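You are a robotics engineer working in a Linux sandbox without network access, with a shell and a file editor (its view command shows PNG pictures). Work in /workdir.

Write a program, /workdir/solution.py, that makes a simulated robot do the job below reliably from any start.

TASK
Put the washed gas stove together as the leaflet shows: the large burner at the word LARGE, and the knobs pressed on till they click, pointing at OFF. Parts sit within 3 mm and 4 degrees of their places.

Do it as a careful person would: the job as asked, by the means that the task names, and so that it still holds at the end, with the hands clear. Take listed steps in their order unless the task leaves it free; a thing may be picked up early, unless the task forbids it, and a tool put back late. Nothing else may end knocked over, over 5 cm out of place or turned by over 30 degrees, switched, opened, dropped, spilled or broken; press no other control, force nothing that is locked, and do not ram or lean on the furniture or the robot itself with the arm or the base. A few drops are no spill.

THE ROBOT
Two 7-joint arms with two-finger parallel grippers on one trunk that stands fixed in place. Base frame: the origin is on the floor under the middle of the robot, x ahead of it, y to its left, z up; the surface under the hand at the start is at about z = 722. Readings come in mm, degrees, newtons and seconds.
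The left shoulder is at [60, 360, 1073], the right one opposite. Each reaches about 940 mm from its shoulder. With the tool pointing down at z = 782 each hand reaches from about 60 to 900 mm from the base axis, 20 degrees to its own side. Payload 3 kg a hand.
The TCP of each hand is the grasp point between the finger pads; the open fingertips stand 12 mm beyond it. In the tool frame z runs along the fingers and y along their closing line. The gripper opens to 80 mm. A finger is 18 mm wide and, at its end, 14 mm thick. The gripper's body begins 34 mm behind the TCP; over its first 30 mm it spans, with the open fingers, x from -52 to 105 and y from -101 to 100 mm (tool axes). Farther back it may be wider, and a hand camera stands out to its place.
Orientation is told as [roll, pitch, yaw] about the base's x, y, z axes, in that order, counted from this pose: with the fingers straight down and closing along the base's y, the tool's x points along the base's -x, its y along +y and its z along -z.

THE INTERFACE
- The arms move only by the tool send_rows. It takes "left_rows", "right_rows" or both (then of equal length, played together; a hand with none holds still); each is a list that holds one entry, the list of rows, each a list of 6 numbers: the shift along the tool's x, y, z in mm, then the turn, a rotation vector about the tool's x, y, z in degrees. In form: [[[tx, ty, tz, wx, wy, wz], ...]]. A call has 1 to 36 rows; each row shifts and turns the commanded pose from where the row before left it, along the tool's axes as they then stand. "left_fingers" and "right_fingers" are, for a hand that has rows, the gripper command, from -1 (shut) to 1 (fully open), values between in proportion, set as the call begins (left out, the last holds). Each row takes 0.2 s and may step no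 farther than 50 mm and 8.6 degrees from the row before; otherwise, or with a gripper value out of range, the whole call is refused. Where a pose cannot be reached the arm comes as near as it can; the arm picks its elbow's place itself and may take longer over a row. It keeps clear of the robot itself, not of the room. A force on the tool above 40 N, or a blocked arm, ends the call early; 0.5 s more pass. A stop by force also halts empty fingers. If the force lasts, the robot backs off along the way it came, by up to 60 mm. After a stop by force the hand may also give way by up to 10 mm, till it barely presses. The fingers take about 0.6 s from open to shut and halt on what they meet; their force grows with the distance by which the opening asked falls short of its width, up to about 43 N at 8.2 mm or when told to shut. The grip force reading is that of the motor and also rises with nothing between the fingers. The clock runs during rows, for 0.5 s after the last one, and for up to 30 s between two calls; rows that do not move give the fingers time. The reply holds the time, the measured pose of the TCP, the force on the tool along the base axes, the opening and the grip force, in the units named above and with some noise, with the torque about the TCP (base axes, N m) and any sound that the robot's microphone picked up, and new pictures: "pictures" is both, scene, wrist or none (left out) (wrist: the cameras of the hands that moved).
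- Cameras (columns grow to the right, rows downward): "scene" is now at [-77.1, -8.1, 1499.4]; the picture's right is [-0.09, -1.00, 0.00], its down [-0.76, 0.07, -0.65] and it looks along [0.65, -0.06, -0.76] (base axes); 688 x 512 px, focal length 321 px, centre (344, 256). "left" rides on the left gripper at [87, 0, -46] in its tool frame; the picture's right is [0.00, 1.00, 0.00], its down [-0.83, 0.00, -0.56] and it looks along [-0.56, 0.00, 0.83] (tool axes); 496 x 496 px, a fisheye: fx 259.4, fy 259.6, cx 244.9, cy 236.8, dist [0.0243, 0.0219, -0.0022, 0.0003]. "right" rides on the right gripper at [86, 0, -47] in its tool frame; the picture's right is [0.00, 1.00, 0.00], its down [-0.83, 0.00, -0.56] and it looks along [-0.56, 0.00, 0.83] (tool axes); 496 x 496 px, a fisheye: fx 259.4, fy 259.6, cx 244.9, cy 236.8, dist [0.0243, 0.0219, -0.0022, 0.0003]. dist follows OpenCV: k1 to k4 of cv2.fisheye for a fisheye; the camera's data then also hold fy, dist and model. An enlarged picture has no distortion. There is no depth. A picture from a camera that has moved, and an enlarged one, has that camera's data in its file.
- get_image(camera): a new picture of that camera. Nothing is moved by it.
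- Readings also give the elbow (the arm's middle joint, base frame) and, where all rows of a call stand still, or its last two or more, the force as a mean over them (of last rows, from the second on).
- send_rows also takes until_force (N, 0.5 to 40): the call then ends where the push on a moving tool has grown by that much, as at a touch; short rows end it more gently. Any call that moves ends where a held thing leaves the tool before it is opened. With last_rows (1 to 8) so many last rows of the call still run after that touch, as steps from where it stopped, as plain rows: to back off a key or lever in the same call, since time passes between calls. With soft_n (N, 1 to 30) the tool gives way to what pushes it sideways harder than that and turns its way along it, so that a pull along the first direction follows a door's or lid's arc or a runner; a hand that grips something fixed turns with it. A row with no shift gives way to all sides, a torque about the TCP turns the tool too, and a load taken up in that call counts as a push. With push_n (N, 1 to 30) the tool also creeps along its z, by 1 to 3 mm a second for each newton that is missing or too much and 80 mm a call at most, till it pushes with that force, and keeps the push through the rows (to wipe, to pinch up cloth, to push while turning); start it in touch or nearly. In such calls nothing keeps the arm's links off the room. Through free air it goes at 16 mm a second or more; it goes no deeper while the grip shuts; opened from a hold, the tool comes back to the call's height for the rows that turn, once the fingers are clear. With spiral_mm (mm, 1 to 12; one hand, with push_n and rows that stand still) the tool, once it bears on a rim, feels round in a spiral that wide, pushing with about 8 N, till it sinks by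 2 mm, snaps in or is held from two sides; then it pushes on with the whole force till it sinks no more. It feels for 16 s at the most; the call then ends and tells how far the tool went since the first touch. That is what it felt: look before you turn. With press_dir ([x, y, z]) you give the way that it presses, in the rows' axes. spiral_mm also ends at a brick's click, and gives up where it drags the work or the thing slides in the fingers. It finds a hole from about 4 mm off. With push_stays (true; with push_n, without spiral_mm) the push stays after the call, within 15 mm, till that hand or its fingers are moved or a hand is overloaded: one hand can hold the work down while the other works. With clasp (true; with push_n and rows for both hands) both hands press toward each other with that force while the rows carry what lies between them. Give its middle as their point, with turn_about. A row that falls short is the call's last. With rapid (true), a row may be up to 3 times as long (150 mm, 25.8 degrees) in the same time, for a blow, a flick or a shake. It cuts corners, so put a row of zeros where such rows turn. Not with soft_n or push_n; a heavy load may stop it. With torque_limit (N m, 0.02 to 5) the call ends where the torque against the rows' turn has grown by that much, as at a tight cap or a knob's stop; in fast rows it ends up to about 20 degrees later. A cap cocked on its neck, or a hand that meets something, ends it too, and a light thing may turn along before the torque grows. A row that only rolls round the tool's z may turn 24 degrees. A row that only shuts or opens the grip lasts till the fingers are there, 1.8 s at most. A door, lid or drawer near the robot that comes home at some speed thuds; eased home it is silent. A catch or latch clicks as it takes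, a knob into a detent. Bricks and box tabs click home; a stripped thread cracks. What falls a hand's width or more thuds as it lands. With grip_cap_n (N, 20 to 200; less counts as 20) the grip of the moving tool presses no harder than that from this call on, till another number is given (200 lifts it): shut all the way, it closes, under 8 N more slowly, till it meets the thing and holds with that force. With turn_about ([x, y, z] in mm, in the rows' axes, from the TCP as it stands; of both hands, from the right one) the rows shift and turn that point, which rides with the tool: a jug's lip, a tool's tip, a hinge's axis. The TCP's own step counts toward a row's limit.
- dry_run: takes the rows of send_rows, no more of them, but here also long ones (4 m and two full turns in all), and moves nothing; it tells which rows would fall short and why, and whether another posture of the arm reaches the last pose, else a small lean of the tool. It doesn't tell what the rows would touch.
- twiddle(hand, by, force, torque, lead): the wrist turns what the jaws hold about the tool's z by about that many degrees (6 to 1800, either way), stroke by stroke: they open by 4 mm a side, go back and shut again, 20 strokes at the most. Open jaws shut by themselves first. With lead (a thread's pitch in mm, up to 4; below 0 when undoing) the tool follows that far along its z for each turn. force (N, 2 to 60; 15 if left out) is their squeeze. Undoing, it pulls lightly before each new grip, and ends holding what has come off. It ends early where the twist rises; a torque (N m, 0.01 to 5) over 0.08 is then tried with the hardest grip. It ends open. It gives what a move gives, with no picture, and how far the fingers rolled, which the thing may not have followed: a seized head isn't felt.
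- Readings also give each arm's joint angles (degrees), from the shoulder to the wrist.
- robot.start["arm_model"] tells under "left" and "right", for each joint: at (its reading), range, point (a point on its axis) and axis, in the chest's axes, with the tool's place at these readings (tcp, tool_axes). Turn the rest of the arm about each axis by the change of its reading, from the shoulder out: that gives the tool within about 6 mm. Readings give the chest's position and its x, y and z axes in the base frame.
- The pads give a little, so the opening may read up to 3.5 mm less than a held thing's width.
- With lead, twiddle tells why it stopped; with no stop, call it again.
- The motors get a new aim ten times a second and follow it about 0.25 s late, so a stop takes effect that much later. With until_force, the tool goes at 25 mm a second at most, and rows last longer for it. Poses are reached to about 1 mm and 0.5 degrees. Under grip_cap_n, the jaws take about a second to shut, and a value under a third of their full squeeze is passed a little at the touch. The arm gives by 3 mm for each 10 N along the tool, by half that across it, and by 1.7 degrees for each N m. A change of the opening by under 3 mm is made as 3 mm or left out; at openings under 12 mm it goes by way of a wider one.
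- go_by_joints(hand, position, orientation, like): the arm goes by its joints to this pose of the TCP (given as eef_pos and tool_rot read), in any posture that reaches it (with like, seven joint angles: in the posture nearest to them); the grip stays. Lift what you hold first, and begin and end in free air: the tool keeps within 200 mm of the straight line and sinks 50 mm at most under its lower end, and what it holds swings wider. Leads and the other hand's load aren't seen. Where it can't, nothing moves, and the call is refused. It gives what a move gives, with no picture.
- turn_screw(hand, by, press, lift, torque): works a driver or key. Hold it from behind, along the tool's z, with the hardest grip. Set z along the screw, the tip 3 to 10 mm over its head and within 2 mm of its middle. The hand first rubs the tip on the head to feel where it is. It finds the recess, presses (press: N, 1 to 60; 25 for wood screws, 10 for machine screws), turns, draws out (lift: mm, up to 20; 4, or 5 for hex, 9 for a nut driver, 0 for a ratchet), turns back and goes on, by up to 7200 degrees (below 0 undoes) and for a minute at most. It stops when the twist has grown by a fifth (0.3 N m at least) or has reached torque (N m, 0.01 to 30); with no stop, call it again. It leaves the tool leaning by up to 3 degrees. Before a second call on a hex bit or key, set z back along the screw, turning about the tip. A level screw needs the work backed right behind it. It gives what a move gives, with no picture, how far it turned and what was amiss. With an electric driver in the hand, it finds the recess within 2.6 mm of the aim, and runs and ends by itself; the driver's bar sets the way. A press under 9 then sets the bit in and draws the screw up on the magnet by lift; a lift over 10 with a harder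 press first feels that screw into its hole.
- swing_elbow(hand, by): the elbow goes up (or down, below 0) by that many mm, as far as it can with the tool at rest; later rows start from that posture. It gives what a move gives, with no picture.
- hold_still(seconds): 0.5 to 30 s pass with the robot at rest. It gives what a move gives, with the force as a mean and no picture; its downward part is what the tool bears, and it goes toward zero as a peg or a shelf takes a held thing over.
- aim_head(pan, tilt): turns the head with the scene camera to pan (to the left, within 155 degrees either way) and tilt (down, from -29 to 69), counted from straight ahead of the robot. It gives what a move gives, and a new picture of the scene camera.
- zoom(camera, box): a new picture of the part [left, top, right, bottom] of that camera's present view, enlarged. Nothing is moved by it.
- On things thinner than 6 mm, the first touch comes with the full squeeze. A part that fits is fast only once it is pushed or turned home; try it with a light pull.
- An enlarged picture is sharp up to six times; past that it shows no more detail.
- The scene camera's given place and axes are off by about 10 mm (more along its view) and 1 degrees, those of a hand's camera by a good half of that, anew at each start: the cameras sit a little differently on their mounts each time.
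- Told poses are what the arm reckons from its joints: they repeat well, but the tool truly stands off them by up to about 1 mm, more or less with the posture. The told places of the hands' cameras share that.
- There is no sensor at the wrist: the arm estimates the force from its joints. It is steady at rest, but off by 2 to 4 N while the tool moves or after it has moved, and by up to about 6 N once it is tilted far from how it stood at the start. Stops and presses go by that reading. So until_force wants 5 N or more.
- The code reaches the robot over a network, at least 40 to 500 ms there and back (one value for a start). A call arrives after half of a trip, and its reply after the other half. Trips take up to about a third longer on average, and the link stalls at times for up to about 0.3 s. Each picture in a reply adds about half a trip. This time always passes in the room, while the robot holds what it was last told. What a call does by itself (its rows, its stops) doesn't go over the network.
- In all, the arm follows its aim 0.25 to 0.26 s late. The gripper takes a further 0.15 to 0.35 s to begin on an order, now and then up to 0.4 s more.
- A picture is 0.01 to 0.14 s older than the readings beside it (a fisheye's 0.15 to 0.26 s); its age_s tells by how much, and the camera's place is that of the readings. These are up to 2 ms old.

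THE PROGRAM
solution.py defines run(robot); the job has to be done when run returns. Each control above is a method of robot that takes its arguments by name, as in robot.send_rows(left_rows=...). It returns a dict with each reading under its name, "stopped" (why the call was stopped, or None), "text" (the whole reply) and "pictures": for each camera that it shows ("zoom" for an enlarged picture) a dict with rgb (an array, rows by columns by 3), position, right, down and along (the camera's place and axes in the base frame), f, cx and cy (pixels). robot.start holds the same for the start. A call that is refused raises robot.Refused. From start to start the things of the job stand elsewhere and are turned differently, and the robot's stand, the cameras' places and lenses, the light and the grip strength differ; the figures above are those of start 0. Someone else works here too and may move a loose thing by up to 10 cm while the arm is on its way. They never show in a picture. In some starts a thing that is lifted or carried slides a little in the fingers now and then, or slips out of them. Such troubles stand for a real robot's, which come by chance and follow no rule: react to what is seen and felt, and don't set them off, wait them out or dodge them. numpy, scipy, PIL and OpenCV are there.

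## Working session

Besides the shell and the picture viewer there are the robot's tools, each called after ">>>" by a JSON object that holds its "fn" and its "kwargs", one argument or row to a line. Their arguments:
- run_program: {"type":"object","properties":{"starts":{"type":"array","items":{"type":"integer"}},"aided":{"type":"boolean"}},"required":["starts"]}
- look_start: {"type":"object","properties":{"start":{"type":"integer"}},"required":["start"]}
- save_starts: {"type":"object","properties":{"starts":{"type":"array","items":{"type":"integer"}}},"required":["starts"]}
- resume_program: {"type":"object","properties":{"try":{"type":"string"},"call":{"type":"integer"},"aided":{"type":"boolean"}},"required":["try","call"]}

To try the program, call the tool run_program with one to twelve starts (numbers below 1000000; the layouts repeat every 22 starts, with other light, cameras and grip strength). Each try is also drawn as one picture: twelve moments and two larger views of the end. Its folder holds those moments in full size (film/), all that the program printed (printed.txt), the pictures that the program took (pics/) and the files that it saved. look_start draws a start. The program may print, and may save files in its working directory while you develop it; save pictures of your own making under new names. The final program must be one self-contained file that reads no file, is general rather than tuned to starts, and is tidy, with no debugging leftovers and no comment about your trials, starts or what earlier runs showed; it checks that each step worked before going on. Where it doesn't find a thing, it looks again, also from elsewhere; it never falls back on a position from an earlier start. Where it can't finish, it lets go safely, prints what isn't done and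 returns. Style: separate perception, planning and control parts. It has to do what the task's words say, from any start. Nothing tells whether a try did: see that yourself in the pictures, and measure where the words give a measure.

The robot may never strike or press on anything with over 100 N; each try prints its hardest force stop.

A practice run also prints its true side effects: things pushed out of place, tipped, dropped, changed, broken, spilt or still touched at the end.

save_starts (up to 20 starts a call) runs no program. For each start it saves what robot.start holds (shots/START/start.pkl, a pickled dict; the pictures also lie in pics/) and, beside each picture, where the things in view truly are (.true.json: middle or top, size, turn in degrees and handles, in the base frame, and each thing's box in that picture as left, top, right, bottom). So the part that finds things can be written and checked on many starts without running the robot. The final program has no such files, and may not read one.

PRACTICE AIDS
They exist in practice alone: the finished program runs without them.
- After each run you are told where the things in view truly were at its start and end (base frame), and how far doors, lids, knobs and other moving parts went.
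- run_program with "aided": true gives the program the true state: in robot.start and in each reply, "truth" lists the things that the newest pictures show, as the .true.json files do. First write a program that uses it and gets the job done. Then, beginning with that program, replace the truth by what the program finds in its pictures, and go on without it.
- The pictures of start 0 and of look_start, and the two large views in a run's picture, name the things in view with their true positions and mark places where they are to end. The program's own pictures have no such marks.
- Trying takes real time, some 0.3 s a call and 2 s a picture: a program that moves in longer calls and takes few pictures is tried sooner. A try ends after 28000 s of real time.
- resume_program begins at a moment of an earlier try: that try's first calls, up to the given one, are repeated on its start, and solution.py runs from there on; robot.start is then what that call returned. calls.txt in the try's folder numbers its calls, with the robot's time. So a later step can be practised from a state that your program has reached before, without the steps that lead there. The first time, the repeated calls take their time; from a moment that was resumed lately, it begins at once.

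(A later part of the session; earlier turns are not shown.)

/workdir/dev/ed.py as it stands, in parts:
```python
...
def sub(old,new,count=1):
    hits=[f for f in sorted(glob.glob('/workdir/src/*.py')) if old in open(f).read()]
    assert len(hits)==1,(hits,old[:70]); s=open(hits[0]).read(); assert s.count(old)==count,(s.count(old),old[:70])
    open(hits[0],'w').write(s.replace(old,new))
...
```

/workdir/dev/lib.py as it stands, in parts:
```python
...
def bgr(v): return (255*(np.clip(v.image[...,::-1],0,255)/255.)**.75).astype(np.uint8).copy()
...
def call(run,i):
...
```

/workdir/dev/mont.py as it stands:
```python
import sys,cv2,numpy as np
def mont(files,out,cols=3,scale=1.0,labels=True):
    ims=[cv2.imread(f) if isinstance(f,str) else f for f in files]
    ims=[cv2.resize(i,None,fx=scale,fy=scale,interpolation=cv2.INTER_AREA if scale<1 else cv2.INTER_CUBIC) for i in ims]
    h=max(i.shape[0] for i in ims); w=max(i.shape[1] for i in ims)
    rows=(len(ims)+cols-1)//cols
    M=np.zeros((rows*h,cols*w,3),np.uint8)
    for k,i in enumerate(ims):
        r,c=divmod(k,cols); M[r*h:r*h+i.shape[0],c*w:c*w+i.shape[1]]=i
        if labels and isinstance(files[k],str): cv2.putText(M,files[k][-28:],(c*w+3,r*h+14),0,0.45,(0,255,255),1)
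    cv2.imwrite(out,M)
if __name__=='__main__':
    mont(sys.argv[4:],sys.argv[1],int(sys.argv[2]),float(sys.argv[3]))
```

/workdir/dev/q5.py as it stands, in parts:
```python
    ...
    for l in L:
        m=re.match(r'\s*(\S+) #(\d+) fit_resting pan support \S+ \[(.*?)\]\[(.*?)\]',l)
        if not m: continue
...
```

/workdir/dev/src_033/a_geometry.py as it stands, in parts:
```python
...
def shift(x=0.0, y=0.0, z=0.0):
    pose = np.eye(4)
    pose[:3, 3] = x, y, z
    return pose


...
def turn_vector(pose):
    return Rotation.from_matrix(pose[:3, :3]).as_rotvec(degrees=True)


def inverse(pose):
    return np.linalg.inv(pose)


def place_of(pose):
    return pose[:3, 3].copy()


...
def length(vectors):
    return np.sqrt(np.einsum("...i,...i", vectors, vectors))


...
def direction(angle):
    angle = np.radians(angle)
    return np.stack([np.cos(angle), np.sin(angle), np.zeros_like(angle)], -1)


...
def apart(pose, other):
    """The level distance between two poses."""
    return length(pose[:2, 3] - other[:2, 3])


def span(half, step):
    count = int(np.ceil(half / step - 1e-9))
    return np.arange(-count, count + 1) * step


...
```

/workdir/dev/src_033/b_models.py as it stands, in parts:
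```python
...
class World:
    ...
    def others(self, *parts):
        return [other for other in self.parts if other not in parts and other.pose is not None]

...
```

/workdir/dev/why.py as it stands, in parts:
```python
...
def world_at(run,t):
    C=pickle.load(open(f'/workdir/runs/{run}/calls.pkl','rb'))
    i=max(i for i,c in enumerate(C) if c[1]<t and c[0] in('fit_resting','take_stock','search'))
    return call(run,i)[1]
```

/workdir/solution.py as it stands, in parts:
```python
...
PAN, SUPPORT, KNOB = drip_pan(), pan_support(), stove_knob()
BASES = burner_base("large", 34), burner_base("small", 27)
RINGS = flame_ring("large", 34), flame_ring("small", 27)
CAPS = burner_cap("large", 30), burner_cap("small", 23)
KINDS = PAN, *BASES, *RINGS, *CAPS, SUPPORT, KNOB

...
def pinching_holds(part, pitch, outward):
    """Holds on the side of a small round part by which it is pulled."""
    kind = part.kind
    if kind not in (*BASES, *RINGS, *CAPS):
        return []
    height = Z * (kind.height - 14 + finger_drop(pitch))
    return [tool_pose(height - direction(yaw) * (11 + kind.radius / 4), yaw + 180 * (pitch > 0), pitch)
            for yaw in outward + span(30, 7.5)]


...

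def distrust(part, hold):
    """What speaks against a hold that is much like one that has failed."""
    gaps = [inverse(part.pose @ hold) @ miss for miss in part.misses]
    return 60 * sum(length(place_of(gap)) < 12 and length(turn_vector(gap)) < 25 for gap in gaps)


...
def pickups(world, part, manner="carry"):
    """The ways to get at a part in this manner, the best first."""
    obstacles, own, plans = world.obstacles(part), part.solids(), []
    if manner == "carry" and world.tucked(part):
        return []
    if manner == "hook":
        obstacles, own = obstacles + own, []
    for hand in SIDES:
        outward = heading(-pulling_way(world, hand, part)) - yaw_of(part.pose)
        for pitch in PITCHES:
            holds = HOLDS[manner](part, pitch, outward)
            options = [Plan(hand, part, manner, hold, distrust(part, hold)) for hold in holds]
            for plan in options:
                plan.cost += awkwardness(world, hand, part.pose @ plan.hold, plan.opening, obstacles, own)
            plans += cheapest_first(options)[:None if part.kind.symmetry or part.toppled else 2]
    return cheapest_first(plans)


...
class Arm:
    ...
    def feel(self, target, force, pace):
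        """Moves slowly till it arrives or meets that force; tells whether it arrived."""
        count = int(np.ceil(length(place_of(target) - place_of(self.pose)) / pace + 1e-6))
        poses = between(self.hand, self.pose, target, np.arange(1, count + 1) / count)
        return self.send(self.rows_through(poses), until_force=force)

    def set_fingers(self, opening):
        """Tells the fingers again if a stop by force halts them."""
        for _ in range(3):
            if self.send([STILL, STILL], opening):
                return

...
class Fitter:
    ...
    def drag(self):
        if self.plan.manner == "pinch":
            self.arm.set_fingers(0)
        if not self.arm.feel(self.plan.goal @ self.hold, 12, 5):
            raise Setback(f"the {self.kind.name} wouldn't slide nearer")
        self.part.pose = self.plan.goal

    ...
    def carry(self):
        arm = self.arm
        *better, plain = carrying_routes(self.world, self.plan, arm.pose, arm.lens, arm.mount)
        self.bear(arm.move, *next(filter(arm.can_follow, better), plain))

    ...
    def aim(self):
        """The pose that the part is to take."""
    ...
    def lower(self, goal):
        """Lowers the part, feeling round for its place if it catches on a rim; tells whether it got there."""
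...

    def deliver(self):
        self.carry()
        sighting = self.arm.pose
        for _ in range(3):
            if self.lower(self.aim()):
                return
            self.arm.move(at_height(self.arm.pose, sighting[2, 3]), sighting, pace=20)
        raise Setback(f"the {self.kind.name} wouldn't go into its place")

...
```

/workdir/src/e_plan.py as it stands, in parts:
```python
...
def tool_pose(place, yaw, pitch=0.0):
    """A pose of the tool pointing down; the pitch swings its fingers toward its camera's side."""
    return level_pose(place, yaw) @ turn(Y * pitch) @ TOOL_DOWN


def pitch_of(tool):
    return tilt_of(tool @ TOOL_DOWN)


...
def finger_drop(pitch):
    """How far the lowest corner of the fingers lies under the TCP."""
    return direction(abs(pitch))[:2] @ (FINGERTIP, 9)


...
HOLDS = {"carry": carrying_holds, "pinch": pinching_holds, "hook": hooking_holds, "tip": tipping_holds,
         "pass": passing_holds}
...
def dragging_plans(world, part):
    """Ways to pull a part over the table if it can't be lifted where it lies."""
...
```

```bash
cd /workdir && cat src/d_scene.py && cat dev/trace.py dev/ed.py dev/an2.py dev/sh.sh
```

```text
SURE_FIND = 1.3     # the merit from which on a search needn't go on


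def spot_stove(view):
    """The rough pose of the stove from its red top, or None."""
    step = 4.0
    grid = plane_grid(shift(600, 0, ROUGH_TABLE_HEIGHT + STOVE_HEIGHT), 550, 900, step)
    red = (redness(view.sample(view.project(grid))) > 0.12).astype(np.uint8)
    red = cv2.morphologyEx(red, cv2.MORPH_OPEN, np.ones((5, 5), np.uint8))
    count, labels, stats, _ = cv2.connectedComponentsWithStats(red)
    if count < 2:
        return None
    top = grid[labels == 1 + stats[1:, cv2.CC_STAT_AREA].argmax()]
    middle, sides, angle = cv2.minAreaRect(top[:, :2].astype(np.float32))
    if np.abs(np.sort(sides) / (2 * STOVE_HALF) - 1).max() > 0.2:
        return None
    return level_pose((*middle, top[0, 2]), wrapped(angle + 90 * (sides[0] > sides[1]), 180))


def adjust(sightings, stove):
    """The stove's pose and each camera's error on its mount that explain all sightings of the stove.

    Each arm may stand a little off its told poses.
    """
    def unpack(values):
        pose = nudged(stove, [*values[:3], 0, 0, values[3]])
        return pose, dict(zip(sightings, values[4:].reshape(-1, 9)))

    def misfit(values):
        pose, errors = unpack(values)
        terms = [values[:4] / [100, 100, 15, 10]]
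        for hand, error in errors.items():
            terms.append(error / [6, 6, 8, 0.6, 0.6, 0.6, 0.4, 0.4, 0.2])
            for view, seen in sightings[hand].items():
                camera = shift(*error[6:]) @ nudged(view.told_pose, error[:6])
                points = transform(pose, seen.points)
                off = ((view.project(points, camera) - seen.pixels) * seen.normals).sum(1)
                terms.append(off / (0.06 * pixels_per_mm(view, points.mean(0)) + 0.08) / np.sqrt(len(off)))
        return np.concatenate(terms)

    pose, errors = unpack(least_squares(misfit, np.zeros(4 + 9 * len(sightings)), method="lm").x)
    return pose, {hand: nudged(np.eye(4), error[:6]) for hand, error in errors.items()}


def likeness(first, second):
    first, second = first - first.mean(), second - second.mean()
    return (first * second).sum() / max(np.sqrt((first ** 2).sum() * (second ** 2).sum()), 1e-9)


def find_large_burner(view, stove):
    """The burner whose word is unlike the two that read SMALL, or None if the words aren't clear."""
    words = []
    for word in BURNER_WORDS:
        pixels = view.project(plane_grid(stove @ word, 14, 38, 0.5))
        if not view.shows(pixels).all():
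            return None
        green = view.sample(pixels)[..., 1]
        words.append(cv2.GaussianBlur(green, (0, 0), 1.5) - cv2.GaussianBlur(green, (0, 0), 5))
    alike = [cv2.matchTemplate(words[odd - 1], words[odd - 2][8:-8, 8:-8], cv2.TM_CCOEFF_NORMED).max()
             for odd in range(3)]
    _, second, best = np.sort(alike)
    return int(np.argmax(alike)) if best > 0.7 and best - second > 0.15 else None


def find_leaflet(views, stove):
    """The leaning sheet behind the stove: the plane on which two views agree about its red pictures."""
    def sheet(distance, yaw):
        return stove @ level_pose((distance, 0, -STOVE_HEIGHT), yaw) @ turn(Y * (LEAFLET_LEAN - 90))

    def prints(pose):
        grid = plane_grid(pose @ shift(100), 90, 450, 6)
        return [view.sample(view.project(grid), red) for view, red in zip(views, reds)]

    reds = [cv2.GaussianBlur(np.clip(redness(view.image) - 0.04, 0, 0.1), (0, 0), 1.5) for view in views]
    planes = [sheet(distance, yaw) for distance in range(220, 500, 5) for yaw in span(16, 2)]
    pose = max(planes, key=lambda plane: likeness(*prints(plane)))
    if likeness(*prints(pose)) < 0.5:
        return None
    printed = np.minimum(np.max(prints(pose), axis=0).mean(1), 0.01)
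    filling = np.convolve(printed, np.ones(65), "same")
    middle = span(450, 6)[filling > 0.995 * filling.max()].mean()
    return LEAFLET.moved(pose @ shift(y=middle))


def colour_doubt(view, kind, pose):
    """How much the colours of its upper faces speak against a part at this pose; glare may brighten black."""
    colour = np.median(view.colours(transform(pose, circle(*kind.face, 8)[0])), axis=0)
    bright = colour.mean() / view.light
    if brassy(colour) != (kind.colour == "brass") or colour[0] > 1.7 * colour[1] + 10:
        return np.inf
    return 0.35 * {"brass": False, "black": bright > 0.44, "steel": bright < 0.3}[kind.colour]


def circle_votes(edges, radius):
    """How well a circle of that many pixels about each pixel runs along edges."""
    xs, ys = np.meshgrid(span(radius + 2, 1), span(radius + 2, 1))
    weights = np.exp(-(np.hypot(xs, ys) - radius) ** 2)
    doubled = np.exp(2j * np.arctan2(ys, xs)) * weights / weights.sum()
    return cv2.filter2D(edges[..., 0], -1, doubled.real) + cv2.filter2D(edges[..., 1], -1, doubled.imag)


def spot_circles(view, floor):
    """Each kind with the poses on a level floor at which the view shows its circles."""
    step = np.clip((view.eye[2] - floor) / 180, 1.2, 2)
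    grid = plane_grid(shift(*view.eye[:2], floor), 220 * step, 220 * step, step)
    fields = {}
    for kind in KINDS:
        votes = 0
        for radius, level in kind.circles:
            if level not in fields:
                pixels = view.project(grid + Z * level)
                fields[level] = edge_field(view.sample(pixels), 1.0) * view.shows(pixels)[..., None]
            votes = votes + circle_votes(fields[level], radius / step) / len(kind.circles)
        for place in grid[(votes > 0.3) & (votes == cv2.dilate(votes, np.ones((15, 15))))]:
            yield kind, shift(*place)


def shown_share(view, kind, pose, cover):
    return view.sees(transform(pose, circle(*kind.circles[0], 6)[0]), cover).mean()


def fit_upright(view, kind, pose, cover, scope):
    """Fits a part that stands level near the pose."""
    guesses = [pose @ turn(Z * yaw) for yaw in np.arange(0, kind.symmetry or 1, 10)]
    return locate([view], kind.shape, guesses, scope, (10, 10, 0, 0, 0, 10 * bool(kind.symmetry)), cover)


def spot_parts(view, world):
    """The loose parts that stand upright in the view, as (trust, kind, pose)."""
    fixed, cover = world.solids(*world.loose_parts()), world.furniture()
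    known = [(part.kind, part.pose) for part in world.loose_parts() if not part.lost and not world.askew(part)]
    circles = [*spot_circles(view, world.table), *spot_circles(view, world.stove[2, 3])]
    for kind, pose in known + circles:
        sharpness = min(pixels_per_mm(view, place_of(pose)), 1)
        if (abs(world.floor_under(place_of(pose)) - pose[2, 3]) > 1 or sharpness < 0.5
                or kind is not SUPPORT and colour_doubt(view, kind, pose) > 1
                or shown_share(view, kind, pose, cover) < 0.5
                or clearance(transform(pose, kind.skin), fixed) < -2):
            continue
        seen = fit_upright(view, kind, pose, cover, max(4, kind.radius / 5))
        merit = seen.merit - colour_doubt(view, kind, seen.pose)
        if merit > 1.0:
            evidence = sharpness + shown_share(view, kind, pose, cover) + 0.1 * len(kind.circles) + kind.radius / 200
            yield merit + evidence, kind, seen.pose


def overlap(part, other):
    return (apart(part.pose, other.pose) < 15
            or clearance(transform(part.pose, part.kind.skin), other.solids()) < -2)


def in_plain_sight(view, world, part):
    steep = unit(view.eye - place_of(part.pose))[2] > 0.6
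    return steep and shown_share(view, part.kind, part.pose, world.cover(part.pose, part)) > 0.7


def take_stock(views, world):
    """Brings the places of the loose parts up to date; gives those that the views show."""
    found = []
    for _, kind, pose in sorted((entry for view in views for entry in spot_parts(view, world)),
                                key=lambda entry: -entry[0]):
        if not any(overlap(Part(kind, pose), thing) for thing in found):
            found.append(Part(kind, pose))
    unseen, seen = world.loose_parts(), []
    for part in unseen:
        part.lost = part.lost or any(in_plain_sight(view, world, part) for view in views)
    for moved in (False, True):
        for thing in list(found):
            alike = [part for part in unseen if part.kind is thing.kind
                     and (part.lost if moved else part.pose is not None and apart(part.pose, thing.pose) < 15)]
            if alike:
                part = min(alike, key=lambda one: np.inf if one.pose is None else apart(one.pose, thing.pose))
                part.pose, part.lost = thing.pose, False
                found.remove(thing)
                unseen.remove(part)
                seen.append(part)
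    return seen


def attitudes(kind, step):
    """Turns of a part that are spread evenly over all that its outline can tell apart."""
    for tilt in np.arange(0, 181, step):
        for way in np.linspace(0, 360, max(1, round(360 * np.sin(np.radians(tilt)) / step)), endpoint=False):
            for yaw in np.arange(0, min(kind.symmetry, 180) or 1, 22.5 if kind is SUPPORT else 45):
                yield turn(tilt * direction(way)) @ turn(Z * yaw)


def strange_places(views, world, kind, centre):
    """The places round a centre at which all views show the most edges within the size of a part."""
    step, peaks = 3.0, []
    grid = plane_grid(shift(*centre[:2]), 330, 330, step)
    disc = cv2.getStructuringElement(cv2.MORPH_ELLIPSE, (2 * round(kind.radius / step) + 3,) * 2)
    nearness = 1 / (1 + length(grid[..., :2] - centre[:2]) / 200)
    for level in world.table + np.arange(15, 150, 25):
        counts, plane = [], grid + Z * level
        for view in views:
            pixels, free = view.project(plane), view.sees(plane)
            edges, tint = (cv2.filter2D(view.sample(pixels, image) * free, -1, disc)
                           for image in (length(view.edges(1.5)), view.tint))
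            counts.append(edges * tint)
        votes = np.sort(counts, axis=0)[:2].mean(0) * nearness * (np.abs(level - world.floor_under(plane) - 40) < 35)
        best = (votes > 1) & (votes == cv2.dilate(votes, disc))
        peaks += zip(votes[best], plane[best])
    places = []
    for _, place in sorted(peaks, key=lambda peak: -peak[0]):
        if all(length(place - other) > kind.radius + 15 for other in places):
            places.append(place)
            yield place


def fit_freely(views, world, part, place):
    """Fits a part with its middle near a place, however it lies; gives the best few sightings."""
    kind, cover = part.kind, world.cover(shift(*place), part)
    foot = shift(z=-kind.height / 2)
    shape, step, angle = kind.all_round.moved(foot), max(kind.radius / 7, 4.5), 20.0
    poses = [world.lowered(kind, shift(*place) @ tumble @ foot) @ inverse(foot) for tumble in attitudes(kind, angle)]
    poses = [shift(z=max(place[2] - pose[2, 3], 15)) @ pose for pose in poses]
    found = sweep(views, shape, poses, lattice(np.eye(3), (3 * step, 3 * step, 18), [step] * 3), step, cover)
    by_tilt = {}
    for _, pose in found:
        by_tilt.setdefault(round(tilt_of(pose)), pose)
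    for pose in [by_tilt.pop(0), *by_tilt.values()][:7]:
        freedom = np.array([tilt_of(pose) > 1, tilt_of(pose) > 1, kind.symmetry > 0], float)
        for share in (0.5, 0.25, 0.12):
            poses = [pose @ turn(angle * share * change) for change in lattice(np.diag([1, 1, 1.5]), freedom, [1] * 3)]
            offsets = step * share * lattice(np.eye(3), (2, 2, 3), [1] * 3)
            score, pose = sweep(views, shape, poses, offsets, step * share, cover)[0]
        seen = refine(views, shape, pose, (5, 5, 5, *5 * freedom), cover)
        yield replace(seen, pose=seen.pose @ foot, clarity=score - 0.06 * freedom[0] - 0.06 * (tilt_of(pose) > 90))


def by_its_mark(views, pose):
    """A knob's pose, turned about if its white mark lies at the other end."""
    return max(pose, pose @ turn(180 * Z),
               key=lambda one: sum(view.colours(transform(one, [(9, 0, KNOB.height)])).sum() for view in views))


def can_rest(world, part, pose):
    """Whether the part would touch something at this pose, and sink into nothing."""
    points = transform(pose, part.kind.all_round.points)
    gap = min(clearance(points, world.solids(part)), points[:, 2].min() - world.table)
    return -4 < gap < 4


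def narrowed(views, world, part):
    """The views with only those edges that may be the part's."""
    alike = [other.kind.shape.moved(other.pose) for other in world.others(part)
             if part.kind.colour in ("steel", other.kind.colour) or other.kind is PAN and part.kind is not SUPPORT]
    known = joined([STOVE.moved(world.stove), *alike])
    return [view.narrowed(part.kind.colour, known) for view in views]


def search(views, world, part, centre):
    """Seeks a part that may lie in any way; gives the sighting that suits all views best."""
    views, best = narrowed(views, world, part), Sighting(shift(*centre))
    for place in itertools.islice(strange_places(views, world, part.kind, centre), 7):
        for seen in fit_freely(views, world, part, place):
            shares = sorted(shown_share(view, part.kind, seen.pose, world.cover(seen.pose, part)) for view in views)
            if seen.merit > best.merit and shares[-2] > 0.4 and can_rest(world, part, seen.pose):
                best = seen
        if best.merit > SURE_FIND:
            break
    return replace(best, pose=by_its_mark(views, best.pose)) if part.kind is KNOB else best


def fit_held(view, shape, tool, hold):
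    """Fits a part in the fingers, where it may have slid along the pads and turned between them."""
    closing = tool[:3, 1]
    plane = closing, unit(np.cross(closing, place_of(tool @ inverse(hold)) - view.eye))
    shape, best = shape.moved(inverse(hold)), Sighting(tool)
    for scope, swivel in ((3, 4), (14, 36)):
        if best.merit < 1.15:
            guesses = [tool @ turn(Y * angle) for angle in span(swivel, 4)]
            best = best_of([best, locate([view], shape, guesses, scope, (3, 1, 3, 1, 5, 1), (), scope, plane)])
    # A picture tells distance poorly, so a part that hasn't visibly slid is taken to be as deep as it was gripped.
    firm = refine([view], shape, tool, (1, 1, 0, 0.1, 0.1, 1))
    if firm.agreement > best.agreement - 0.1 and abs((inverse(tool) @ firm.pose)[0, 3]) < 1:
        best.pose = firm.pose
    return replace(best, pose=best.pose @ inverse(hold))


def ridge_turn(view, pose):
    """By how much a knob's ridge is turned against this pose."""
    seen = locate([view], KNOB.shape, [pose @ turn(Z * yaw) for yaw in range(0, 360, 8)], 5, (3, 3, 1, 2, 2, 6))
    return wrapped(yaw_of(inverse(pose) @ seen.pose), 180)


def fit_guide(view, world, seat, part):
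    """Fits the thing that guides a held part into its seat; gives the seat's pose."""
    pose = world.stove @ seat.guide_local
    cover = part.kind.shape.moved(part.pose).solids
    if seat.guide is SOCKET or seat.kind is SUPPORT:
        cover += world.cover(pose, part)
    seen = locate([view], seat.guide, [pose], 4, (3, 3, 0.2, 0, 0, 0), cover)
    return replace(seen, pose=seen.pose @ inverse(seat.guide_local) @ seat.local)


def fit_resting(view, world, part, scope=4):
    """Fits a part near its last pose."""
    slack = (3, 3, 1, 2, 2, 5 * bool(part.kind.symmetry))
    return locate([view], part.shape, [part.pose], scope, slack, world.cover(part.pose, part))


def sits_in(pose, world, seat):
    """A seat centres its part, so one that lies level and at the right height there is in place."""
    miss = inverse(world.stove @ seat.local) @ pose
    turned = wrapped(yaw_of(miss), seat.kind.symmetry) if seat.kind.symmetry else 0
    return length(miss[:2, 3]) < 4.5 and abs(miss[2, 3]) < 2.8 and tilt_of(miss) < 3 and abs(turned) < 3


def looks_seated(view, world, seat):
    seen = fit_resting(view, world, seat.part)
    return seen.merit > 0.95 and sits_in(seen.pose, world, seat)


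def off_centre(view, world, seat):
    """The level offset of a pan support from the middle of its pan, in which it has some play."""
    part = seat.part
    seen = locate([view], part.shape, [part.pose], 4, (3, 3, 0, 0, 0, 3), world.cover(part.pose, part))
    return (place_of(seen.pose) - place_of(fit_guide(view, world, seat, part).pose))[:2]




import pickle, sys
np.set_printoptions(suppress=True,precision=1,linewidth=200,legacy='1.25')
_log=open('trace.txt','w'); _S={'t':0,'n':0,'pics':[],'truth':None}
def T(*a): print(f"{_S['t']:6.1f}",*a,file=_log,flush=True)
def _d(p): return f"{place_of(p)}{turn_vector(p)}"
class _R:
    def __init__(s,r): s.r=r; s.start=r.start; s.Refused=r.Refused
    def __getattr__(s,n):
        def f(**k):
            o=getattr(s.r,n)(**k); _S['t']=o.get('t',_S['t']); _S['truth']=o.get('truth',_S['truth'])
            if n=='swing_elbow': T('swing',_S['job'].arms[k['hand']].winding,o[k['hand']+'_joint angles'][2])
            if n=='go_by_joints': T('UNWIND',k['hand'],_S['job'].arms[k['hand']].winding,np.round(o[k['hand']+'_joint angles']),o['stopped'])
            if n in('send_rows','hold_still') or (n=='dry_run' and 'fall short' in o['text']):
                for l in o['text'].split('\n'):
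                    if l and not l.startswith(('t:','stops so far','left_','right_','chest','head','left joints','right joints')): T('   >>',l[:260])
                if o.get('stopped') or 'push_n' in k or _S.get('push'):
                    h='left' if 'left_rows' in k else 'right'; T('   at',o[h+'_eef_pos'],o[h+'_tool_rot'],'F',o[h+'_wrist_force'],'o',o[h+'_opening'],np.round(o[h+'_joint angles']))
                _S['push']='push_n' in k
            return o
        return f
def _enc(o):
    if isinstance(o,dict): return {k:_enc(v) for k,v in o.items()}
    if isinstance(o,(list,tuple)): return [_enc(v) for v in o]
    if isinstance(o,Shape): return next({'__h':(k.name,a)} for k in KINDS for a in('shape','all_round') if getattr(k,a) is o)
    if isinstance(o,Kind): return {'__k':o.name}
    if isinstance(o,World): return dict(__w=1,stove=o.stove,leaflet=_enc(o.leaflet),extent=o.extent,parts=[(p.kind.name,p.pose,p.lost) for p in o.parts],seats=[o.parts.index(s.part) if s.part else None for s in o.seats])
    if isinstance(o,View): return {'__c':'View',**_enc({k:v for k,v in o.__dict__.items() if k not in('image','edge_fields','heed','tint')})}
    if isinstance(o,Box): return {'__c':'Box',**o.__dict__}
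    if isinstance(o,Part): return {'__p':_S['job'].world.parts.index(o)}
    if isinstance(o,Seat): return {'__s':_S['job'].world.seats.index(o)}
    return o
_vi=View.__init__
def _vinit(s,p,*a,**k): _vi(s,p,*a,**k); s.png=cv2.imencode('.png',np.asarray(p['rgb'],np.uint8))[1]
View.__init__=_vinit
def _wrap(name,show):
    f=globals()[name]
    def g(*a):
        _S['pics'].append((name,_S['t'],_enc(a),_S['truth'])); i=len(_S['pics'])-1
        pre=[p.pose for p in _S['job'].world.parts]; r=f(*a); T(f'#{i}',name,show(r,pre,*a)); return r
    globals()[name]=g
_m=lambda r:f'{r.agreement:.2f}+{r.clarity:.2f}'
_wrap('fit_held',lambda r,pre,v,k,tool,hold:f'{_m(r)} {_d(inverse(tool)@r.pose@hold)}')
_wrap('fit_guide',lambda r,pre,v,w,s,p:f'{_m(r)} {place_of(r.pose)-place_of(w.stove@s.local)}')
_wrap('fit_resting',lambda r,pre,v,w,p,*a:f'{p.kind.name} {_m(r)} {_d(inverse(p.pose)@r.pose)}')
_wrap('take_stock',lambda r,pre,v,w,*a:f"{len(r)} seen; lost {[p.kind.name for p in w.parts if p.lost]} moved {[(p.kind.name,round(apart(p.pose,q))) for p,q in zip(w.parts,pre) if q is not None and apart(p.pose,q)>5]}")
_wrap('search',lambda r,pre,v,w,p,c:f'{p.kind.name} {_m(r)} at {place_of(r.pose)} from {c} tilt {tilt_of(r.pose):.0f}')
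_wrap('ridge_turn',lambda r,*a:f'{r:.1f}')
_ch=Job.choose
def _choose(s,*a):
    p=_ch(s,*a); p and T('PLAN',p.hand,p.part.kind.name,place_of(p.part.pose),f'pitch {tilt_of(p.hold@TOOL_DOWN):.0f} cost {p.cost:.0f}',p.seat.name if p.seat else (p.manner,place_of(p.goal))); return p
Job.choose=_choose
_wd=Fitter.take_over
def _to(s):
    _wd(s)
    for a in s.arms.values(): T('MEET',a.hand,a.reading('eef_pos'),a.opening,a.reading('wrist_force'),np.round(a.reading('joint angles')))
Fitter.take_over=_to
_ji=Job.__init__
def _jinit(s,r): _S['job']=s; _ji(s,r)
Job.__init__=_jinit
_si=Setback.__init__
def _sinit(s,*a): _si(s,*a); T('SETBACK',*a)
Setback.__init__=_sinit
_run=run
def run(robot):
    try: _run(_R(robot))
    finally:
        w=_S['job'].world; T('stove',place_of(w.stove),round(yaw_of(w.stove),2))
        pickle.dump(_S['pics'],open('calls.pkl','wb'))
_fe=Arm.feel
def _feel(s,target,force,pace):
    r=_fe(s,target,force,pace)
    if pace<2: T('   felt',r,place_of(s.pose)-place_of(target),s.reading('wrist_force'))
    return r
Arm.feel=_feel
_cr=carrying_routes
def carrying_routes(w,p,*a):
    r=list(_cr(w,p,*a))
    T('   routes',len(r),*[transform(inverse(w.stove),place_of(q)).round().astype(int) for q in r[0]])
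    return r
_la=Arm.lower_aim
def _lower_aim(s,by):
    _la(s,by); T('   aim',round(by,1),s.reading('eef_pos'),s.reading('wrist_force'),s.latched)
Arm.lower_aim=_lower_aim
import glob
def sub(old,new,count=1):
    hits=[f for f in sorted(glob.glob('/workdir/src/*.py')) if old in open(f).read()]
    assert len(hits)==1,(hits,old[:70]); s=open(hits[0]).read(); assert s.count(old)==count,(s.count(old),old[:70])
    open(hits[0],'w').write(s.replace(old,new))
def block(start,end,new):
    hits=[f for f in sorted(glob.glob('/workdir/src/*.py')) if start in open(f).read()]
    assert len(hits)==1,(hits,start); s=open(hits[0]).read(); assert s.count(start)==1,start
    a=s.index(start); b=s.index(end,a+1) if end else len(s)
    open(hits[0],'w').write(s[:a]+new+s[b:])
import sys,glob,re
# setbacks with context, poor searches, hard stops
for f in sorted(glob.glob(f'/workdir/runs/{sys.argv[1]}*/trace.txt')):
    L=open(f).read().split('\n'); print('==',f.split('/')[3],L[-2][:7]); keep=set(); plan=0
    for i,l in enumerate(L):
        if 'PLAN' in l: plan=i
        if 'SETBACK' in l and 'held thing' not in l: keep|={plan,i-1,i}
        if 'held thing' in l and '>>' in l: keep|={plan,i+1}
        if 'search' in l or 'passed its limit' in l or 'out of reach' in l or ('PLAN' in l and "('" in l): keep.add(i)
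    for i in sorted(keep):
        l=re.sub(r'\s+',' ',L[i]); l=re.sub(r'; the commanded.*| from \[.*?\]|array|burner |flame |, approached as far as the arm can|\(1 is at the shoulder\)|\(the readings.*','',l)
        l=re.sub(r'(\d\d\d)\.\d*',r'\1',l).replace('the force on the tool changed by as much as was asked','force')
        print(('' if 'PLAN' in l else '  ')+l[:130])
awk -v a=$2 -v b=$3 '$1>=a && $1<=b' /workdir/runs/$1/trace.txt | sed 's/the force on the tool changed by as much as was asked.*/FORCE/; s/; the commanded.*//; s/  */ /g' | cut -c1-${4:-200}
```

```bash
cd /workdir && python3 dev/an2.py 034_start147 | head -40; ls runs/034_start147 runs/034_start147/film | head -40
```

```text
== 034_start147 1246.2 
 136 PLAN left drip pan [684 267 724] pitch 0 cost 11 left burner
   151 at [684, 267, 750] [0.5, -0.4, -53.6] F [-1.3, 1.2, -1.0] o 71.1 [ 10. 43. -2. 107 2. 30. -47.]
   151 SETBACK the hand met something on its way to the drip pan
   165 #2 search drip pan 0.75+0.73 at [745 276 724] tilt 0
 204 PLAN left drip pan [981 342 724] pitch 33 cost -61 ('hook', ([851, 344, 724]))
 350 PLAN left small base [889 44.3 724] pitch 29 cost 14 ('pinch', ([867 , 182, 724]))
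 419 PLAN right pan support [ 613 -550 724] pitch 0 cost 1 ('carry', ([474, 291, 724]))
 492 PLAN left pan support [474 291 724] pitch 37 cost -48 ('rake', ([970, 137 , 726]))
   563 #36 search small base 0.82+0.76 at [894 183 724] tilt 0
 563 PLAN left small base [894 183 724] pitch 24 cost 87 right burner
   610 #41 fit_resting small base 0.83+0.77 [-0.2 0.6 -0.7][-0.3 -0.2 -0. ]
   610 SETBACK no small base is in sight and within reach
   685 #45 search small base 0.80+0.72 at [933 25.8 723] tilt 0
   685 SETBACK no small base is in sight and within reach
   866 >> left hand out of reach: row 5 (row 5: the arm is stretched; short by 16.0 mm and 0.0 degrees)
runs/034_start147:
calls.pkl
calls.txt
film
film.png
pics
printed.txt
solution.py
trace.txt

runs/034_start147/film:
00_0s.png
01_34s.png
02_70s.png
03_113s.png
04_184s.png
05_258s.png
06_418s.png
07_610s.png
08_805s.png
09_945s.png
10_1108s.png
11_1246s.png
```

```bash
cd /workdir && grep -l "'pinch'" runs/*/trace.txt | while read f; do echo $f; grep -A7 "'pinch'" $f | grep -v routes | sed 's/  */ /g' | cut -c1-170 | grep -v 'pan support' | head -12; done | tail -90
```

```text
 378.4 #28 take_stock 2 seen; lost [] moved []
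 381.1 swing 18.0 6.9
 386.2 #29 fit_resting small burner base 0.85+0.74 [-0.2 -0.1 -0.1][-0.3 0.3 0. ]
 398.7 PLAN left small burner base [867. 183.2 719.2] pitch 18 cost 48 right burner
 405.1 #30 take_stock 2 seen; lost [] moved []
 411.9 #31 fit_resting small burner base 0.77+0.69 [-0.5 0. -0.1][ 0. -0.1 0. ]
 422.4 #32 fit_held 0.84+0.68 [-1.2 -0.1 0.4][0. 2.6 0. ]
runs/024_start12/trace.txt
1299.5 PLAN right small flame ring [ 921.7 -287.9 728.9] pitch 24 cost 34 ('pinch', array([ 831.2, -245.3, 728.9]))
1307.0 #89 take_stock 1 seen; lost [] moved []
1309.8 swing 17.8 -6.5
1315.0 #90 fit_resting small flame ring 0.67+0.47 [-0.7 -0.2 -0.1][-0.1 0.2 0. ]
1325.9 PLAN right small flame ring [ 831.2 -245.3 728.9] pitch 0 cost 14 middle burner
1333.3 #91 take_stock 1 seen; lost [] moved []
1339.7 #92 fit_resting small flame ring 0.83+0.53 [-0.3 0.1 -0.5][-0.3 -0.2 -0. ]
1349.0 #93 fit_held 0.90+0.63 [-0.1 -0. 0. ][0. 0.1 0. ]
runs/028_start112/trace.txt
 421.3 PLAN left small flame ring [884.3 76.2 717.5] pitch 29 cost -3 ('pinch', array([808.7, 102.2, 717.5]))
 429.7 #41 take_stock 1 seen; lost [] moved []
 436.6 #42 fit_resting small flame ring 0.79+0.69 [-0.3 -0.1 -0.7][-0.1 -0.5 -0. ]
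 446.9 PLAN left small flame ring [808.7 102.2 717.5] pitch 0 cost 28 right burner
 458.1 #43 take_stock 1 seen; lost [] moved []
 464.9 #44 fit_resting small flame ring 0.88+0.70 [-0. -0. -0.3][-0.1 0.4 0. ]
 471.8 #45 fit_held 0.85+0.63 [ 0.6 -0.4 -0. ][0. 0.1 0. ]
 471.8 #46 fit_guide 0.73+0.63 [-1. -0.4 -0.2]
runs/030_start122/trace.txt
 425.8 PLAN right small flame ring [ 920.1 -289.1 711.9] pitch 24 cost 37 ('pinch', array([ 829.7, -246.4, 711.9]))
 432.8 #41 take_stock 1 seen; lost [] moved []
 435.6 swing 31.3 -10.6
 440.4 #42 fit_resting small flame ring 0.63+0.43 [-0.1 0.3 -0.4][ 0. 0. -0.]
 451.0 PLAN right small flame ring [ 829.7 -246.4 711.9] pitch 0 cost 17 right burner
 457.4 #43 take_stock 1 seen; lost [] moved []
 463.7 #44 fit_resting small flame ring 0.86+0.64 [ 0. 0.5 -0.2][-0.2 0.3 0. ]
 470.6 #45 fit_held 0.87+0.62 [-0.8 -0.1 0. ][-0. 0.1 0. ]
runs/031_start125/trace.txt
 326.4 PLAN left small burner base [889.7 44.5 726.2] pitch 29 cost 14 ('pinch', array([867.4, 182.7, 726.2]))
 332.6 #24 take_stock 2 seen; lost [] moved []
 336.4 swing 25.6 16.3
 341.6 #25 fit_resting small burner base 0.91+0.68 [-0.2 -0.4 0.4][-0.2 -0.1 0. ]
 354.3 PLAN left small burner base [867.4 182.7 726.2] pitch 18 cost 48 right burner
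 361.4 #26 take_stock 2 seen; lost [] moved []
 368.5 #27 fit_resting small burner base 0.86+0.60 [-0.1 0.3 0.2][-0.1 -0. 0. ]
runs/032_start134/trace.txt
 379.4 PLAN left small flame ring [885.1 77.2 719.4] pitch 29 cost 17 ('pinch', array([828.4, 96.6, 719.4]))
 387.0 #41 take_stock 1 seen; lost [] moved []
 393.3 #42 fit_resting small flame ring 0.83+0.71 [-0. -0.1 -0.1][ 0. -0.8 -0. ]
 402.1 PLAN left small flame ring [828.4 96.6 719.4] pitch 10 cost 49 middle burner
 409.7 #43 take_stock 1 seen; lost [] moved []
 416.1 #44 fit_resting small flame ring 0.93+0.71 [-0.1 0.2 -0.1][ 0.1 -0.6 0. ]
 426.0 #45 fit_held 0.90+0.59 [-0.5 -0.3 1.1][-0.5 0.4 -0.1]
runs/033_start144/trace.txt
 442.8 PLAN right small flame ring [ 918.7 -288.7 716.9] pitch 24 cost 34 ('pinch', array([ 828.3, -246.1, 716.9]))
 450.6 #41 take_stock 1 seen; lost [] moved []
 457.3 #42 fit_resting small flame ring 0.60+0.47 [ 0.4 -0.2 0.2][ 0.6 -0.2 0. ]
 468.4 PLAN right small flame ring [ 828.3 -246.1 716.9] pitch 0 cost 13 middle burner
 475.4 #43 take_stock 1 seen; lost [] moved []
 482.2 #44 fit_resting small flame ring 0.87+0.64 [-0.8 -0.2 -0. ][ 0.3 0.3 -0. ]
 490.4 #45 fit_held 0.93+0.64 [ 0.3 -0.4 -0. ][-0. 0.1 0. ]
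runs/033_start146/trace.txt
 508.9 PLAN left small burner base [896.8 106.1 714.9] pitch 24 cost 62 ('pinch', array([887.2, 109. , 714.9]))
 526.1 #39 take_stock 3 seen; lost [] moved []
 533.5 #40 fit_resting small burner base 0.85+0.71 [-0.3 0. -0.2][-0.1 0.1 0. ]
 540.4 PLAN left small burner base [887.2 109. 714.9] pitch 29 cost 126 right burner
 544.3 #41 take_stock 3 seen; lost [] moved []
 551.1 #42 fit_resting small burner base 0.84+0.67 [0.1 0.1 0.1][-0.1 0. -0. ]
 558.8 #43 fit_held 0.89+0.70 [-0.5 0. 1.8][-0.1 -0.3 -0.1]
runs/033_start147/trace.txt
 314.2 PLAN left small burner base [889.3 44.5 724.8] pitch 29 cost 14 ('pinch', array([867. , 182.7, 724.8]))
 320.2 #24 take_stock 2 seen; lost [] moved []
 323.5 swing 22.3 13.8
 328.4 #25 fit_resting small burner base 0.86+0.67 [-0.4 0.3 -0.3][-0.3 0.2 -0. ]
 340.8 PLAN left small burner base [867. 182.7 724.8] pitch 18 cost 48 right burner
 347.7 #26 take_stock 2 seen; lost [] moved []
 354.7 #27 fit_resting small burner base 0.77+0.68 [-0.1 -0.1 -0.1][-0. -0.1 -0. ]
runs/034_start134/trace.txt
 373.4 PLAN left small flame ring [884.6 77.3 719.6] pitch 29 cost -4 ('pinch', array([809. , 103.2, 719.6]))
 381.6 #41 take_stock 1 seen; lost [] moved []
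 388.0 #42 fit_resting small flame ring 0.83+0.58 [ 0. -0. -1.3][ 0. -0.7 -0. ]
 399.5 PLAN left small flame ring [809. 103.2 719.6] pitch 0 cost 27 right burner
 407.9 #43 take_stock 3 seen; lost [] moved []
 414.5 #44 fit_resting small flame ring 0.87+0.71 [-0.4 -0.4 -0.2][ 0.6 -0.3 0. ]
 423.1 #45 fit_held 0.91+0.69 [-0.5 0.1 0. ][0. 0.1 0. ]
runs/034_start147/trace.txt
 350.9 PLAN left small burner base [889.3 44.3 724.7] pitch 29 cost 14 ('pinch', array([867. , 182.5, 724.7]))
 357.2 #26 take_stock 2 seen; lost [] moved []
 360.6 swing 23.9 15.9
 365.5 #27 fit_resting small burner base 0.89+0.73 [-0.3 -0.1 -0.7][-0.1 0.2 -0. ]
 377.9 PLAN left small burner base [867. 182.5 724.7] pitch 18 cost 48 right burner
 384.6 #28 take_stock 2 seen; lost [] moved [('small burner base', 170)]
 424.0 #29 take_stock 5 seen; lost [] moved []
```

```bash
cd /workdir && awk 'NR<4' runs/034_start147/calls.txt | cut -c1-200; grep -n " 36[5-9]\.\| 37[0-3]\." runs/034_start147/calls.txt | cut -c1-200 | head; cat dev/lib.py; cat dev/why.py
```

```text
1 5.8 s send_rows
2 9.3 s send_rows
3 10.5 s aim_head
172:172 365.5 s send_rows
173:173 365.7 s get_image
174:174 367.9 s send_rows
import glob,pickle,sys,time
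exec(''.join(open(f).read() for f in sorted(glob.glob('/workdir/src/*.py'))))
from mont import mont
np.set_printoptions(suppress=True,precision=2,linewidth=170,legacy='1.25')
def dec(o):
    if isinstance(o,dict):
        if '__c' in o:
            x=object.__new__(globals()[o['__c']]); x.__dict__.update({k:(v.astype(np.float32) if k=='image' else dec(v)) for k,v in o.items() if k!='__c'})
            if o['__c']=='View': x.light=np.percentile(x.image[::4,::4],75); x.edge_fields={}; x.heed=1.0
            return x
        return {k:dec(v) for k,v in o.items()}
    if isinstance(o,list): return [dec(v) for v in o]
    return o
def load(f): return dec(pickle.load(open(f,'rb')))
def bgr(v): return (255*(np.clip(v.image[...,::-1],0,255)/255.)**.75).astype(np.uint8).copy()
def overlay(v,shape,pose,cover=(),im=None,col=(0,255,0)):
    im=bgr(v) if im is None else im
    p,t=visible_edges(v,shape,pose,cover)
    for u in v.project(transform(pose,p)): cv2.circle(im,(int(round(u[0]*16)),int(round(u[1]*16))),8,col,-1,cv2.LINE_AA,4)
    return im
KN={k.name:k for k in KINDS}
def mkworld(o):
    W=World(o['stove'],dec(o['leaflet']),[Part(KN[n],p,l) for n,p,l in o['parts']],extent=o['extent']); W.steps=leaflet_steps(0); W.seats=sum(W.steps,[])
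    for s,i in zip(W.seats,o['seats']): s.part=None if i is None else W.parts[i]
    return W
CACHE={}
def call(run,i):
    if run not in CACHE: CACHE.clear(); CACHE[run]=pickle.load(open(glob.glob(f'/workdir/runs/{run}/calls.pkl')[0],'rb'))
    name,t,a,truth=CACHE[run][i]; W=next((mkworld(x) for x in a if isinstance(x,dict) and '__w' in x),None)
    def d(x):
        if isinstance(x,list): return [d(y) for y in x]
        if not isinstance(x,dict): return x
        if '__w' in x: return W
        if '__h' in x: return getattr(KN[x['__h'][0]],x['__h'][1])
        if '__k' in x: return KN[x['__k']]
        if '__p' in x: return W.parts[x['__p']]
        if '__s' in x: return W.seats[x['__s']]
        x=dict(x); x['image']=cv2.GaussianBlur(cv2.imdecode(x['png'],1).astype(np.float32),(0,0),0.8); return dec(x)
    return d(a)
CASES={}
def case(k):
    if not CASES: CASES.update(pickle.load(open('/workdir/dev/cases.pkl','rb')))
    CACHE['x']=CASES; return call('x',k)
def crop(v,im,c,r,n=200):
    u=v.project(c); h=r*pixels_per_mm(v,c); M=np.array([[n/2/h,0,n/2-u[0]*n/2/h],[0,n/2/h,n/2-u[1]*n/2/h]]); return cv2.warpAffine(im,M,(n,n),flags=cv2.INTER_CUBIC),M
def tile(ims,cols):
    ims=list(ims)+[np.zeros_like(ims[0])]*(-len(ims)%cols); return np.vstack([np.hstack(ims[i:i+cols]) for i in range(0,len(ims),cols)])
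def truth(k,W,p):
    T=[x for x in CASES[k][3] or [] if x['name'].endswith(p.kind.name) and all(length(np.array(x['centre'])-transform(o.pose,Z*o.kind.height/2))>10 for o in W.others(p) if o.kind is p.kind)]
    return T[0] if T else None
from lib import *
def why(world,hand,tool,opening,obstacles,own):
    spare = min(spare_reach(hand, raised(tool, by)) for by in (0, 140))
    sideways = abs(np.cross(direction(bearing(hand, place_of(tool))), tool[:3, 2])[2])
    tips = transform(tool, finger_skin(opening)); body = transform(tool, HAND_SKIN)
    return f"sp{spare:.0f} sw{sideways:.2f} tw{twist(hand,tool):.0f} f{clearance(tips, obstacles, 10):.0f} b{clearance(body, obstacles + own, 20):.0f} a{clearance(forearm_of(hand, tool), obstacles, ARM_RADIUS + 20) - ARM_RADIUS:.0f}"
def world_at(run,t):
    C=pickle.load(open(f'/workdir/runs/{run}/calls.pkl','rb'))
    i=max(i for i,c in enumerate(C) if c[1]<t and c[0] in('fit_resting','take_stock','search'))
    return call(run,i)[1]
```

```bash
cd /workdir/dev && cat > q7.py <<'E'
from why import *
import lib
cases=[('034_start147',351),('034_start134',374),('033_start146',509),('033_start144',443),('032_start134',380)]
for run,t in cases:
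    W=world_at(run,t+8)
    L=[l for l in open(f'/workdir/runs/{run}/trace.txt') if "'pinch'" in l and 'support' not in l][0]
    xy=np.array(re.findall(r'\[(.*?)\]',L)[0].split(),float)
    part=min(W.others(),key=lambda p:length(place_of(p.pose)-xy))
    print(run,part.kind.name,place_of(part.pose))
    for off in (5,8,11,14,17.75):
        def holds(part,pitch,outward):
            height = Z * (part.kind.height - 14 + finger_drop(pitch))
            return [tool_pose(height - direction(yaw) * off, yaw + 180 * (pitch > 0), pitch) for yaw in outward + span(30, 7.5)]
        lib.HOLDS['pinch']=holds
        P=[p for p in lib.dragging_plans(W,part) if p.manner=='pinch']
        print('  ',off,len(P),[(round(p.cost),round(pitch_of(p.hold)),round(apart(p.goal,part.pose))) for p in P[:3]])
E
python3 q7.py; python3 - <<'E'
import os; os.chdir('/workdir/dev')
import sys; sys.path.insert(0,'.')
from lib import *
v=call('034_start147',27)[0]; w=call('034_start147',28)[0][0]
cv2.imwrite('/workdir/dev/o.png',np.hstack([bgr(v),bgr(w)]))
E
```

```text
034_start147 small burner base [889.31  44.3  724.73]
   5 5 [(50, 37, 120), (60, 37, 20), (60, 37, 40)]
   8 5 [(52, 37, 110), (57, 37, 20), (66, 37, 30)]
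   11 15 [(30, 33, 140), (32, 33, 120), (42, 33, 20)]
   14 15 [(34, 33, 110), (39, 33, 20), (47, 33, 20)]
   17.75 25 [(14, 29, 140), (34, 29, 20), (36, 33, 100)]
034_start134 small flame ring [884.63  77.3  719.58]
   5 0 []
   8 0 []
   11 0 []
   14 4 [(6, 29, 80), (40, 29, 70), (66, 29, 100)]
   17.75 9 [(-4, 29, 80), (8, 29, 70), (31, 29, 70)]
033_start146 small burner base [874.04 108.12 714.87]
   5 4 [(63, 18, 10), (79, 18, 10), (79, 18, 10)]
   8 1 [(71, 18, 10)]
   11 0 []
   14 0 []
   17.75 0 []
033_start144 small flame ring [ 918.71 -288.75  716.86]
   5 0 []
   8 0 []
   11 5 [(50, 24, 90), (83, 24, 30), (102, 24, 30)]
   14 10 [(27, 24, 110), (42, 24, 90), (67, 24, 40)]
   17.75 10 [(34, 24, 100), (75, 24, 20), (75, 24, 40)]
032_start134 small flame ring [885.13  77.19 719.39]
   5 0 []
   8 0 []
   11 0 []
   14 4 [(17, 29, 70), (59, 29, 50), (82, 29, 70)]
   17.75 9 [(17, 29, 60), (19, 29, 60), (49, 29, 50)]
```

View /workdir/dev/o.png

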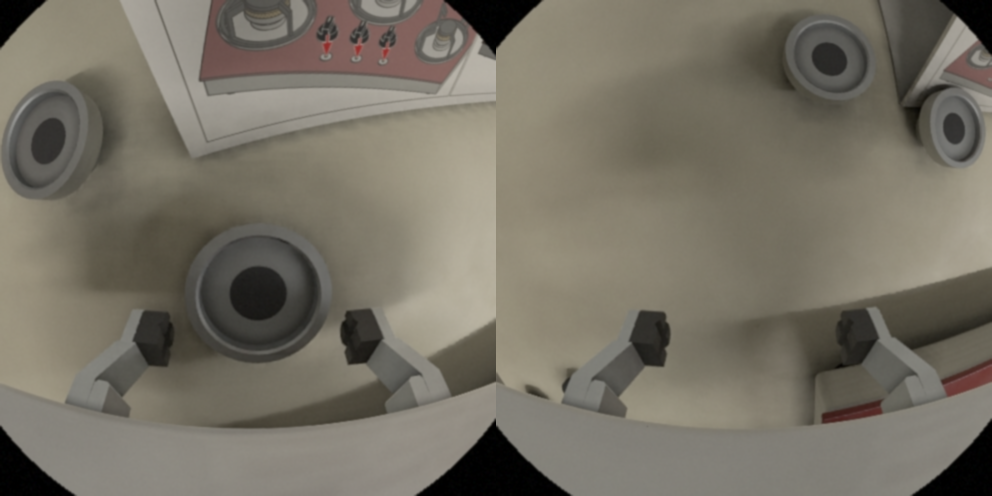

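```bash
cd /workdir/dev && cp -r ../src src_034 && python3 - <<'E'
from ed import *
sub('''    return [tool_pose(height - direction(yaw) * (11 + kind.radius / 4), yaw + 180 * (pitch > 0), pitch)
            for yaw in outward + span(30, 7.5)]''','''    return [tool_pose(height - direction(yaw) * offset, yaw + 180 * (pitch > 0), pitch)
            for yaw in outward + span(30, 7.5) for offset in np.linspace(11, 11 + kind.radius / 4, 3)]''')
sub('''def distrust(part, hold):
    """What speaks against a hold that is much like one that has failed."""
    gaps = [inverse(part.pose @ hold) @ miss for miss in part.misses]
    return 60 * sum(length(place_of(gap)) < 12 and length(turn_vector(gap)) < 25 for gap in gaps)
''','''def distrust(part, manner, hold):
    """What speaks against a hold that is much like one that has failed, or that may squeeze the part out."""
    gaps = [inverse(part.pose @ hold) @ miss for miss in part.misses]
    return (60 * sum(length(place_of(gap)) < 12 and length(turn_vector(gap)) < 25 for gap in gaps)
            + 6 * length(hold[:2, 3]) * (manner == "pinch"))
''')
sub('distrust(part, hold)) for hold','distrust(part, manner, hold)) for hold')
sub('''        if self.plan.manner == "pinch":
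            self.arm.set_fingers(0)
''','''        if self.plan.manner == "pinch":
            self.arm.set_fingers(self.plan.width - 7)
''')
sub('''    def deliver(self):
        self.carry()
        sighting = self.arm.pose
        for _ in range(3):
            if self.lower(self.aim()):
                return
''','''    def centre(self):
        """Shifts a burner's part onto its axis, since the play of the parts in a stack adds up."""
        if self.plan.seat and self.kind in STACKED:
            offset = place_of(self.plan.goal) - place_of(self.arm.pose @ inverse(self.hold))
            self.arm.feel(shift(*offset[:2]) @ self.arm.pose, 8, 1)

    def deliver(self):
        self.carry()
        sighting = self.arm.pose
        for _ in range(3):
            if self.lower(self.aim()):
                return self.centre()
''')
sub('''KINDS = PAN, *BASES, *RINGS, *CAPS, SUPPORT, KNOB''','''STACKED = *BASES, *RINGS, *CAPS
KINDS = PAN, *STACKED, SUPPORT, KNOB''')
sub('''    if kind not in (*BASES, *RINGS, *CAPS):''','''    if kind not in STACKED:''')
E
cd /workdir; grep -n "def span" -A6 src/a_geometry.py; cat src/*.py dev/trace.py > solution.py; cd dev; cat > q8.py <<'E'
from why import *
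import lib
cases=[('034_start147',351),('034_start134',374),('033_start146',520),('033_start144',443),('032_start134',380)]
for run,t in cases:
    W=world_at(run,t+8)
    L=[l for l in open(f'/workdir/runs/{run}/trace.txt') if "'pinch'" in l and 'support' not in l][0]
    xy=np.array(re.findall(r'\[(.*?)\]',L)[0].split(),float)
    part=min(W.others(),key=lambda p:length(place_of(p.pose)-xy))
    t0=time.time(); P=lib.dragging_plans(W,part)
    print(run,len(P),round(time.time()-t0,1),[(p.manner,round(p.cost),round(pitch_of(p.hold)),round(length(p.hold[:2,3])),round(apart(p.goal,part.pose))) for p in P[:4]])
E
python3 q8.py
```

```text
104:def span(half, step):
105-    count = int(np.ceil(half / step - 1e-9))
106-    return np.arange(-count, count + 1) * step
107-
108-
109-class Box:
110-    def __init__(self, low, high, pose=np.eye(4)):
034_start147 30 0.6 [('pinch', 96, 33, 11, 140), ('pinch', 98, 33, 11, 120), ('pinch', 104, 29, 14, 140), ('pinch', 108, 33, 11, 20)]
034_start134 12 0.5 [('hook', 14, 33, 48, 80), ('hook', 15, 33, 47, 80), ('hook', 52, 37, 47, 50), ('hook', 53, 37, 47, 50)]
033_start146 19 0.5 [('pinch', 124, 29, 11, 10), ('pinch', 139, 29, 11, 10), ('pinch', 140, 29, 11, 10), ('pinch', 140, 29, 11, 10)]
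033_start144 10 0.5 [('pinch', 116, 24, 11, 90), ('pinch', 149, 24, 11, 30), ('pinch', 160, 24, 14, 30), ('pinch', 168, 24, 11, 30)]
032_start134 12 0.5 [('hook', 34, 33, 48, 60), ('hook', 34, 33, 47, 60), ('hook', 63, 37, 47, 40), ('hook', 63, 37, 47, 40)]
```

```bash
cd /workdir && grep -l "ring.*'hook'" runs/*/trace.txt | while read f; do echo $f; grep -A8 "ring.*'hook'" $f | grep -v routes | sed 's/  */ /g' | cut -c1-150 | head -9; done | tail -60
```

```text
(no output)
```

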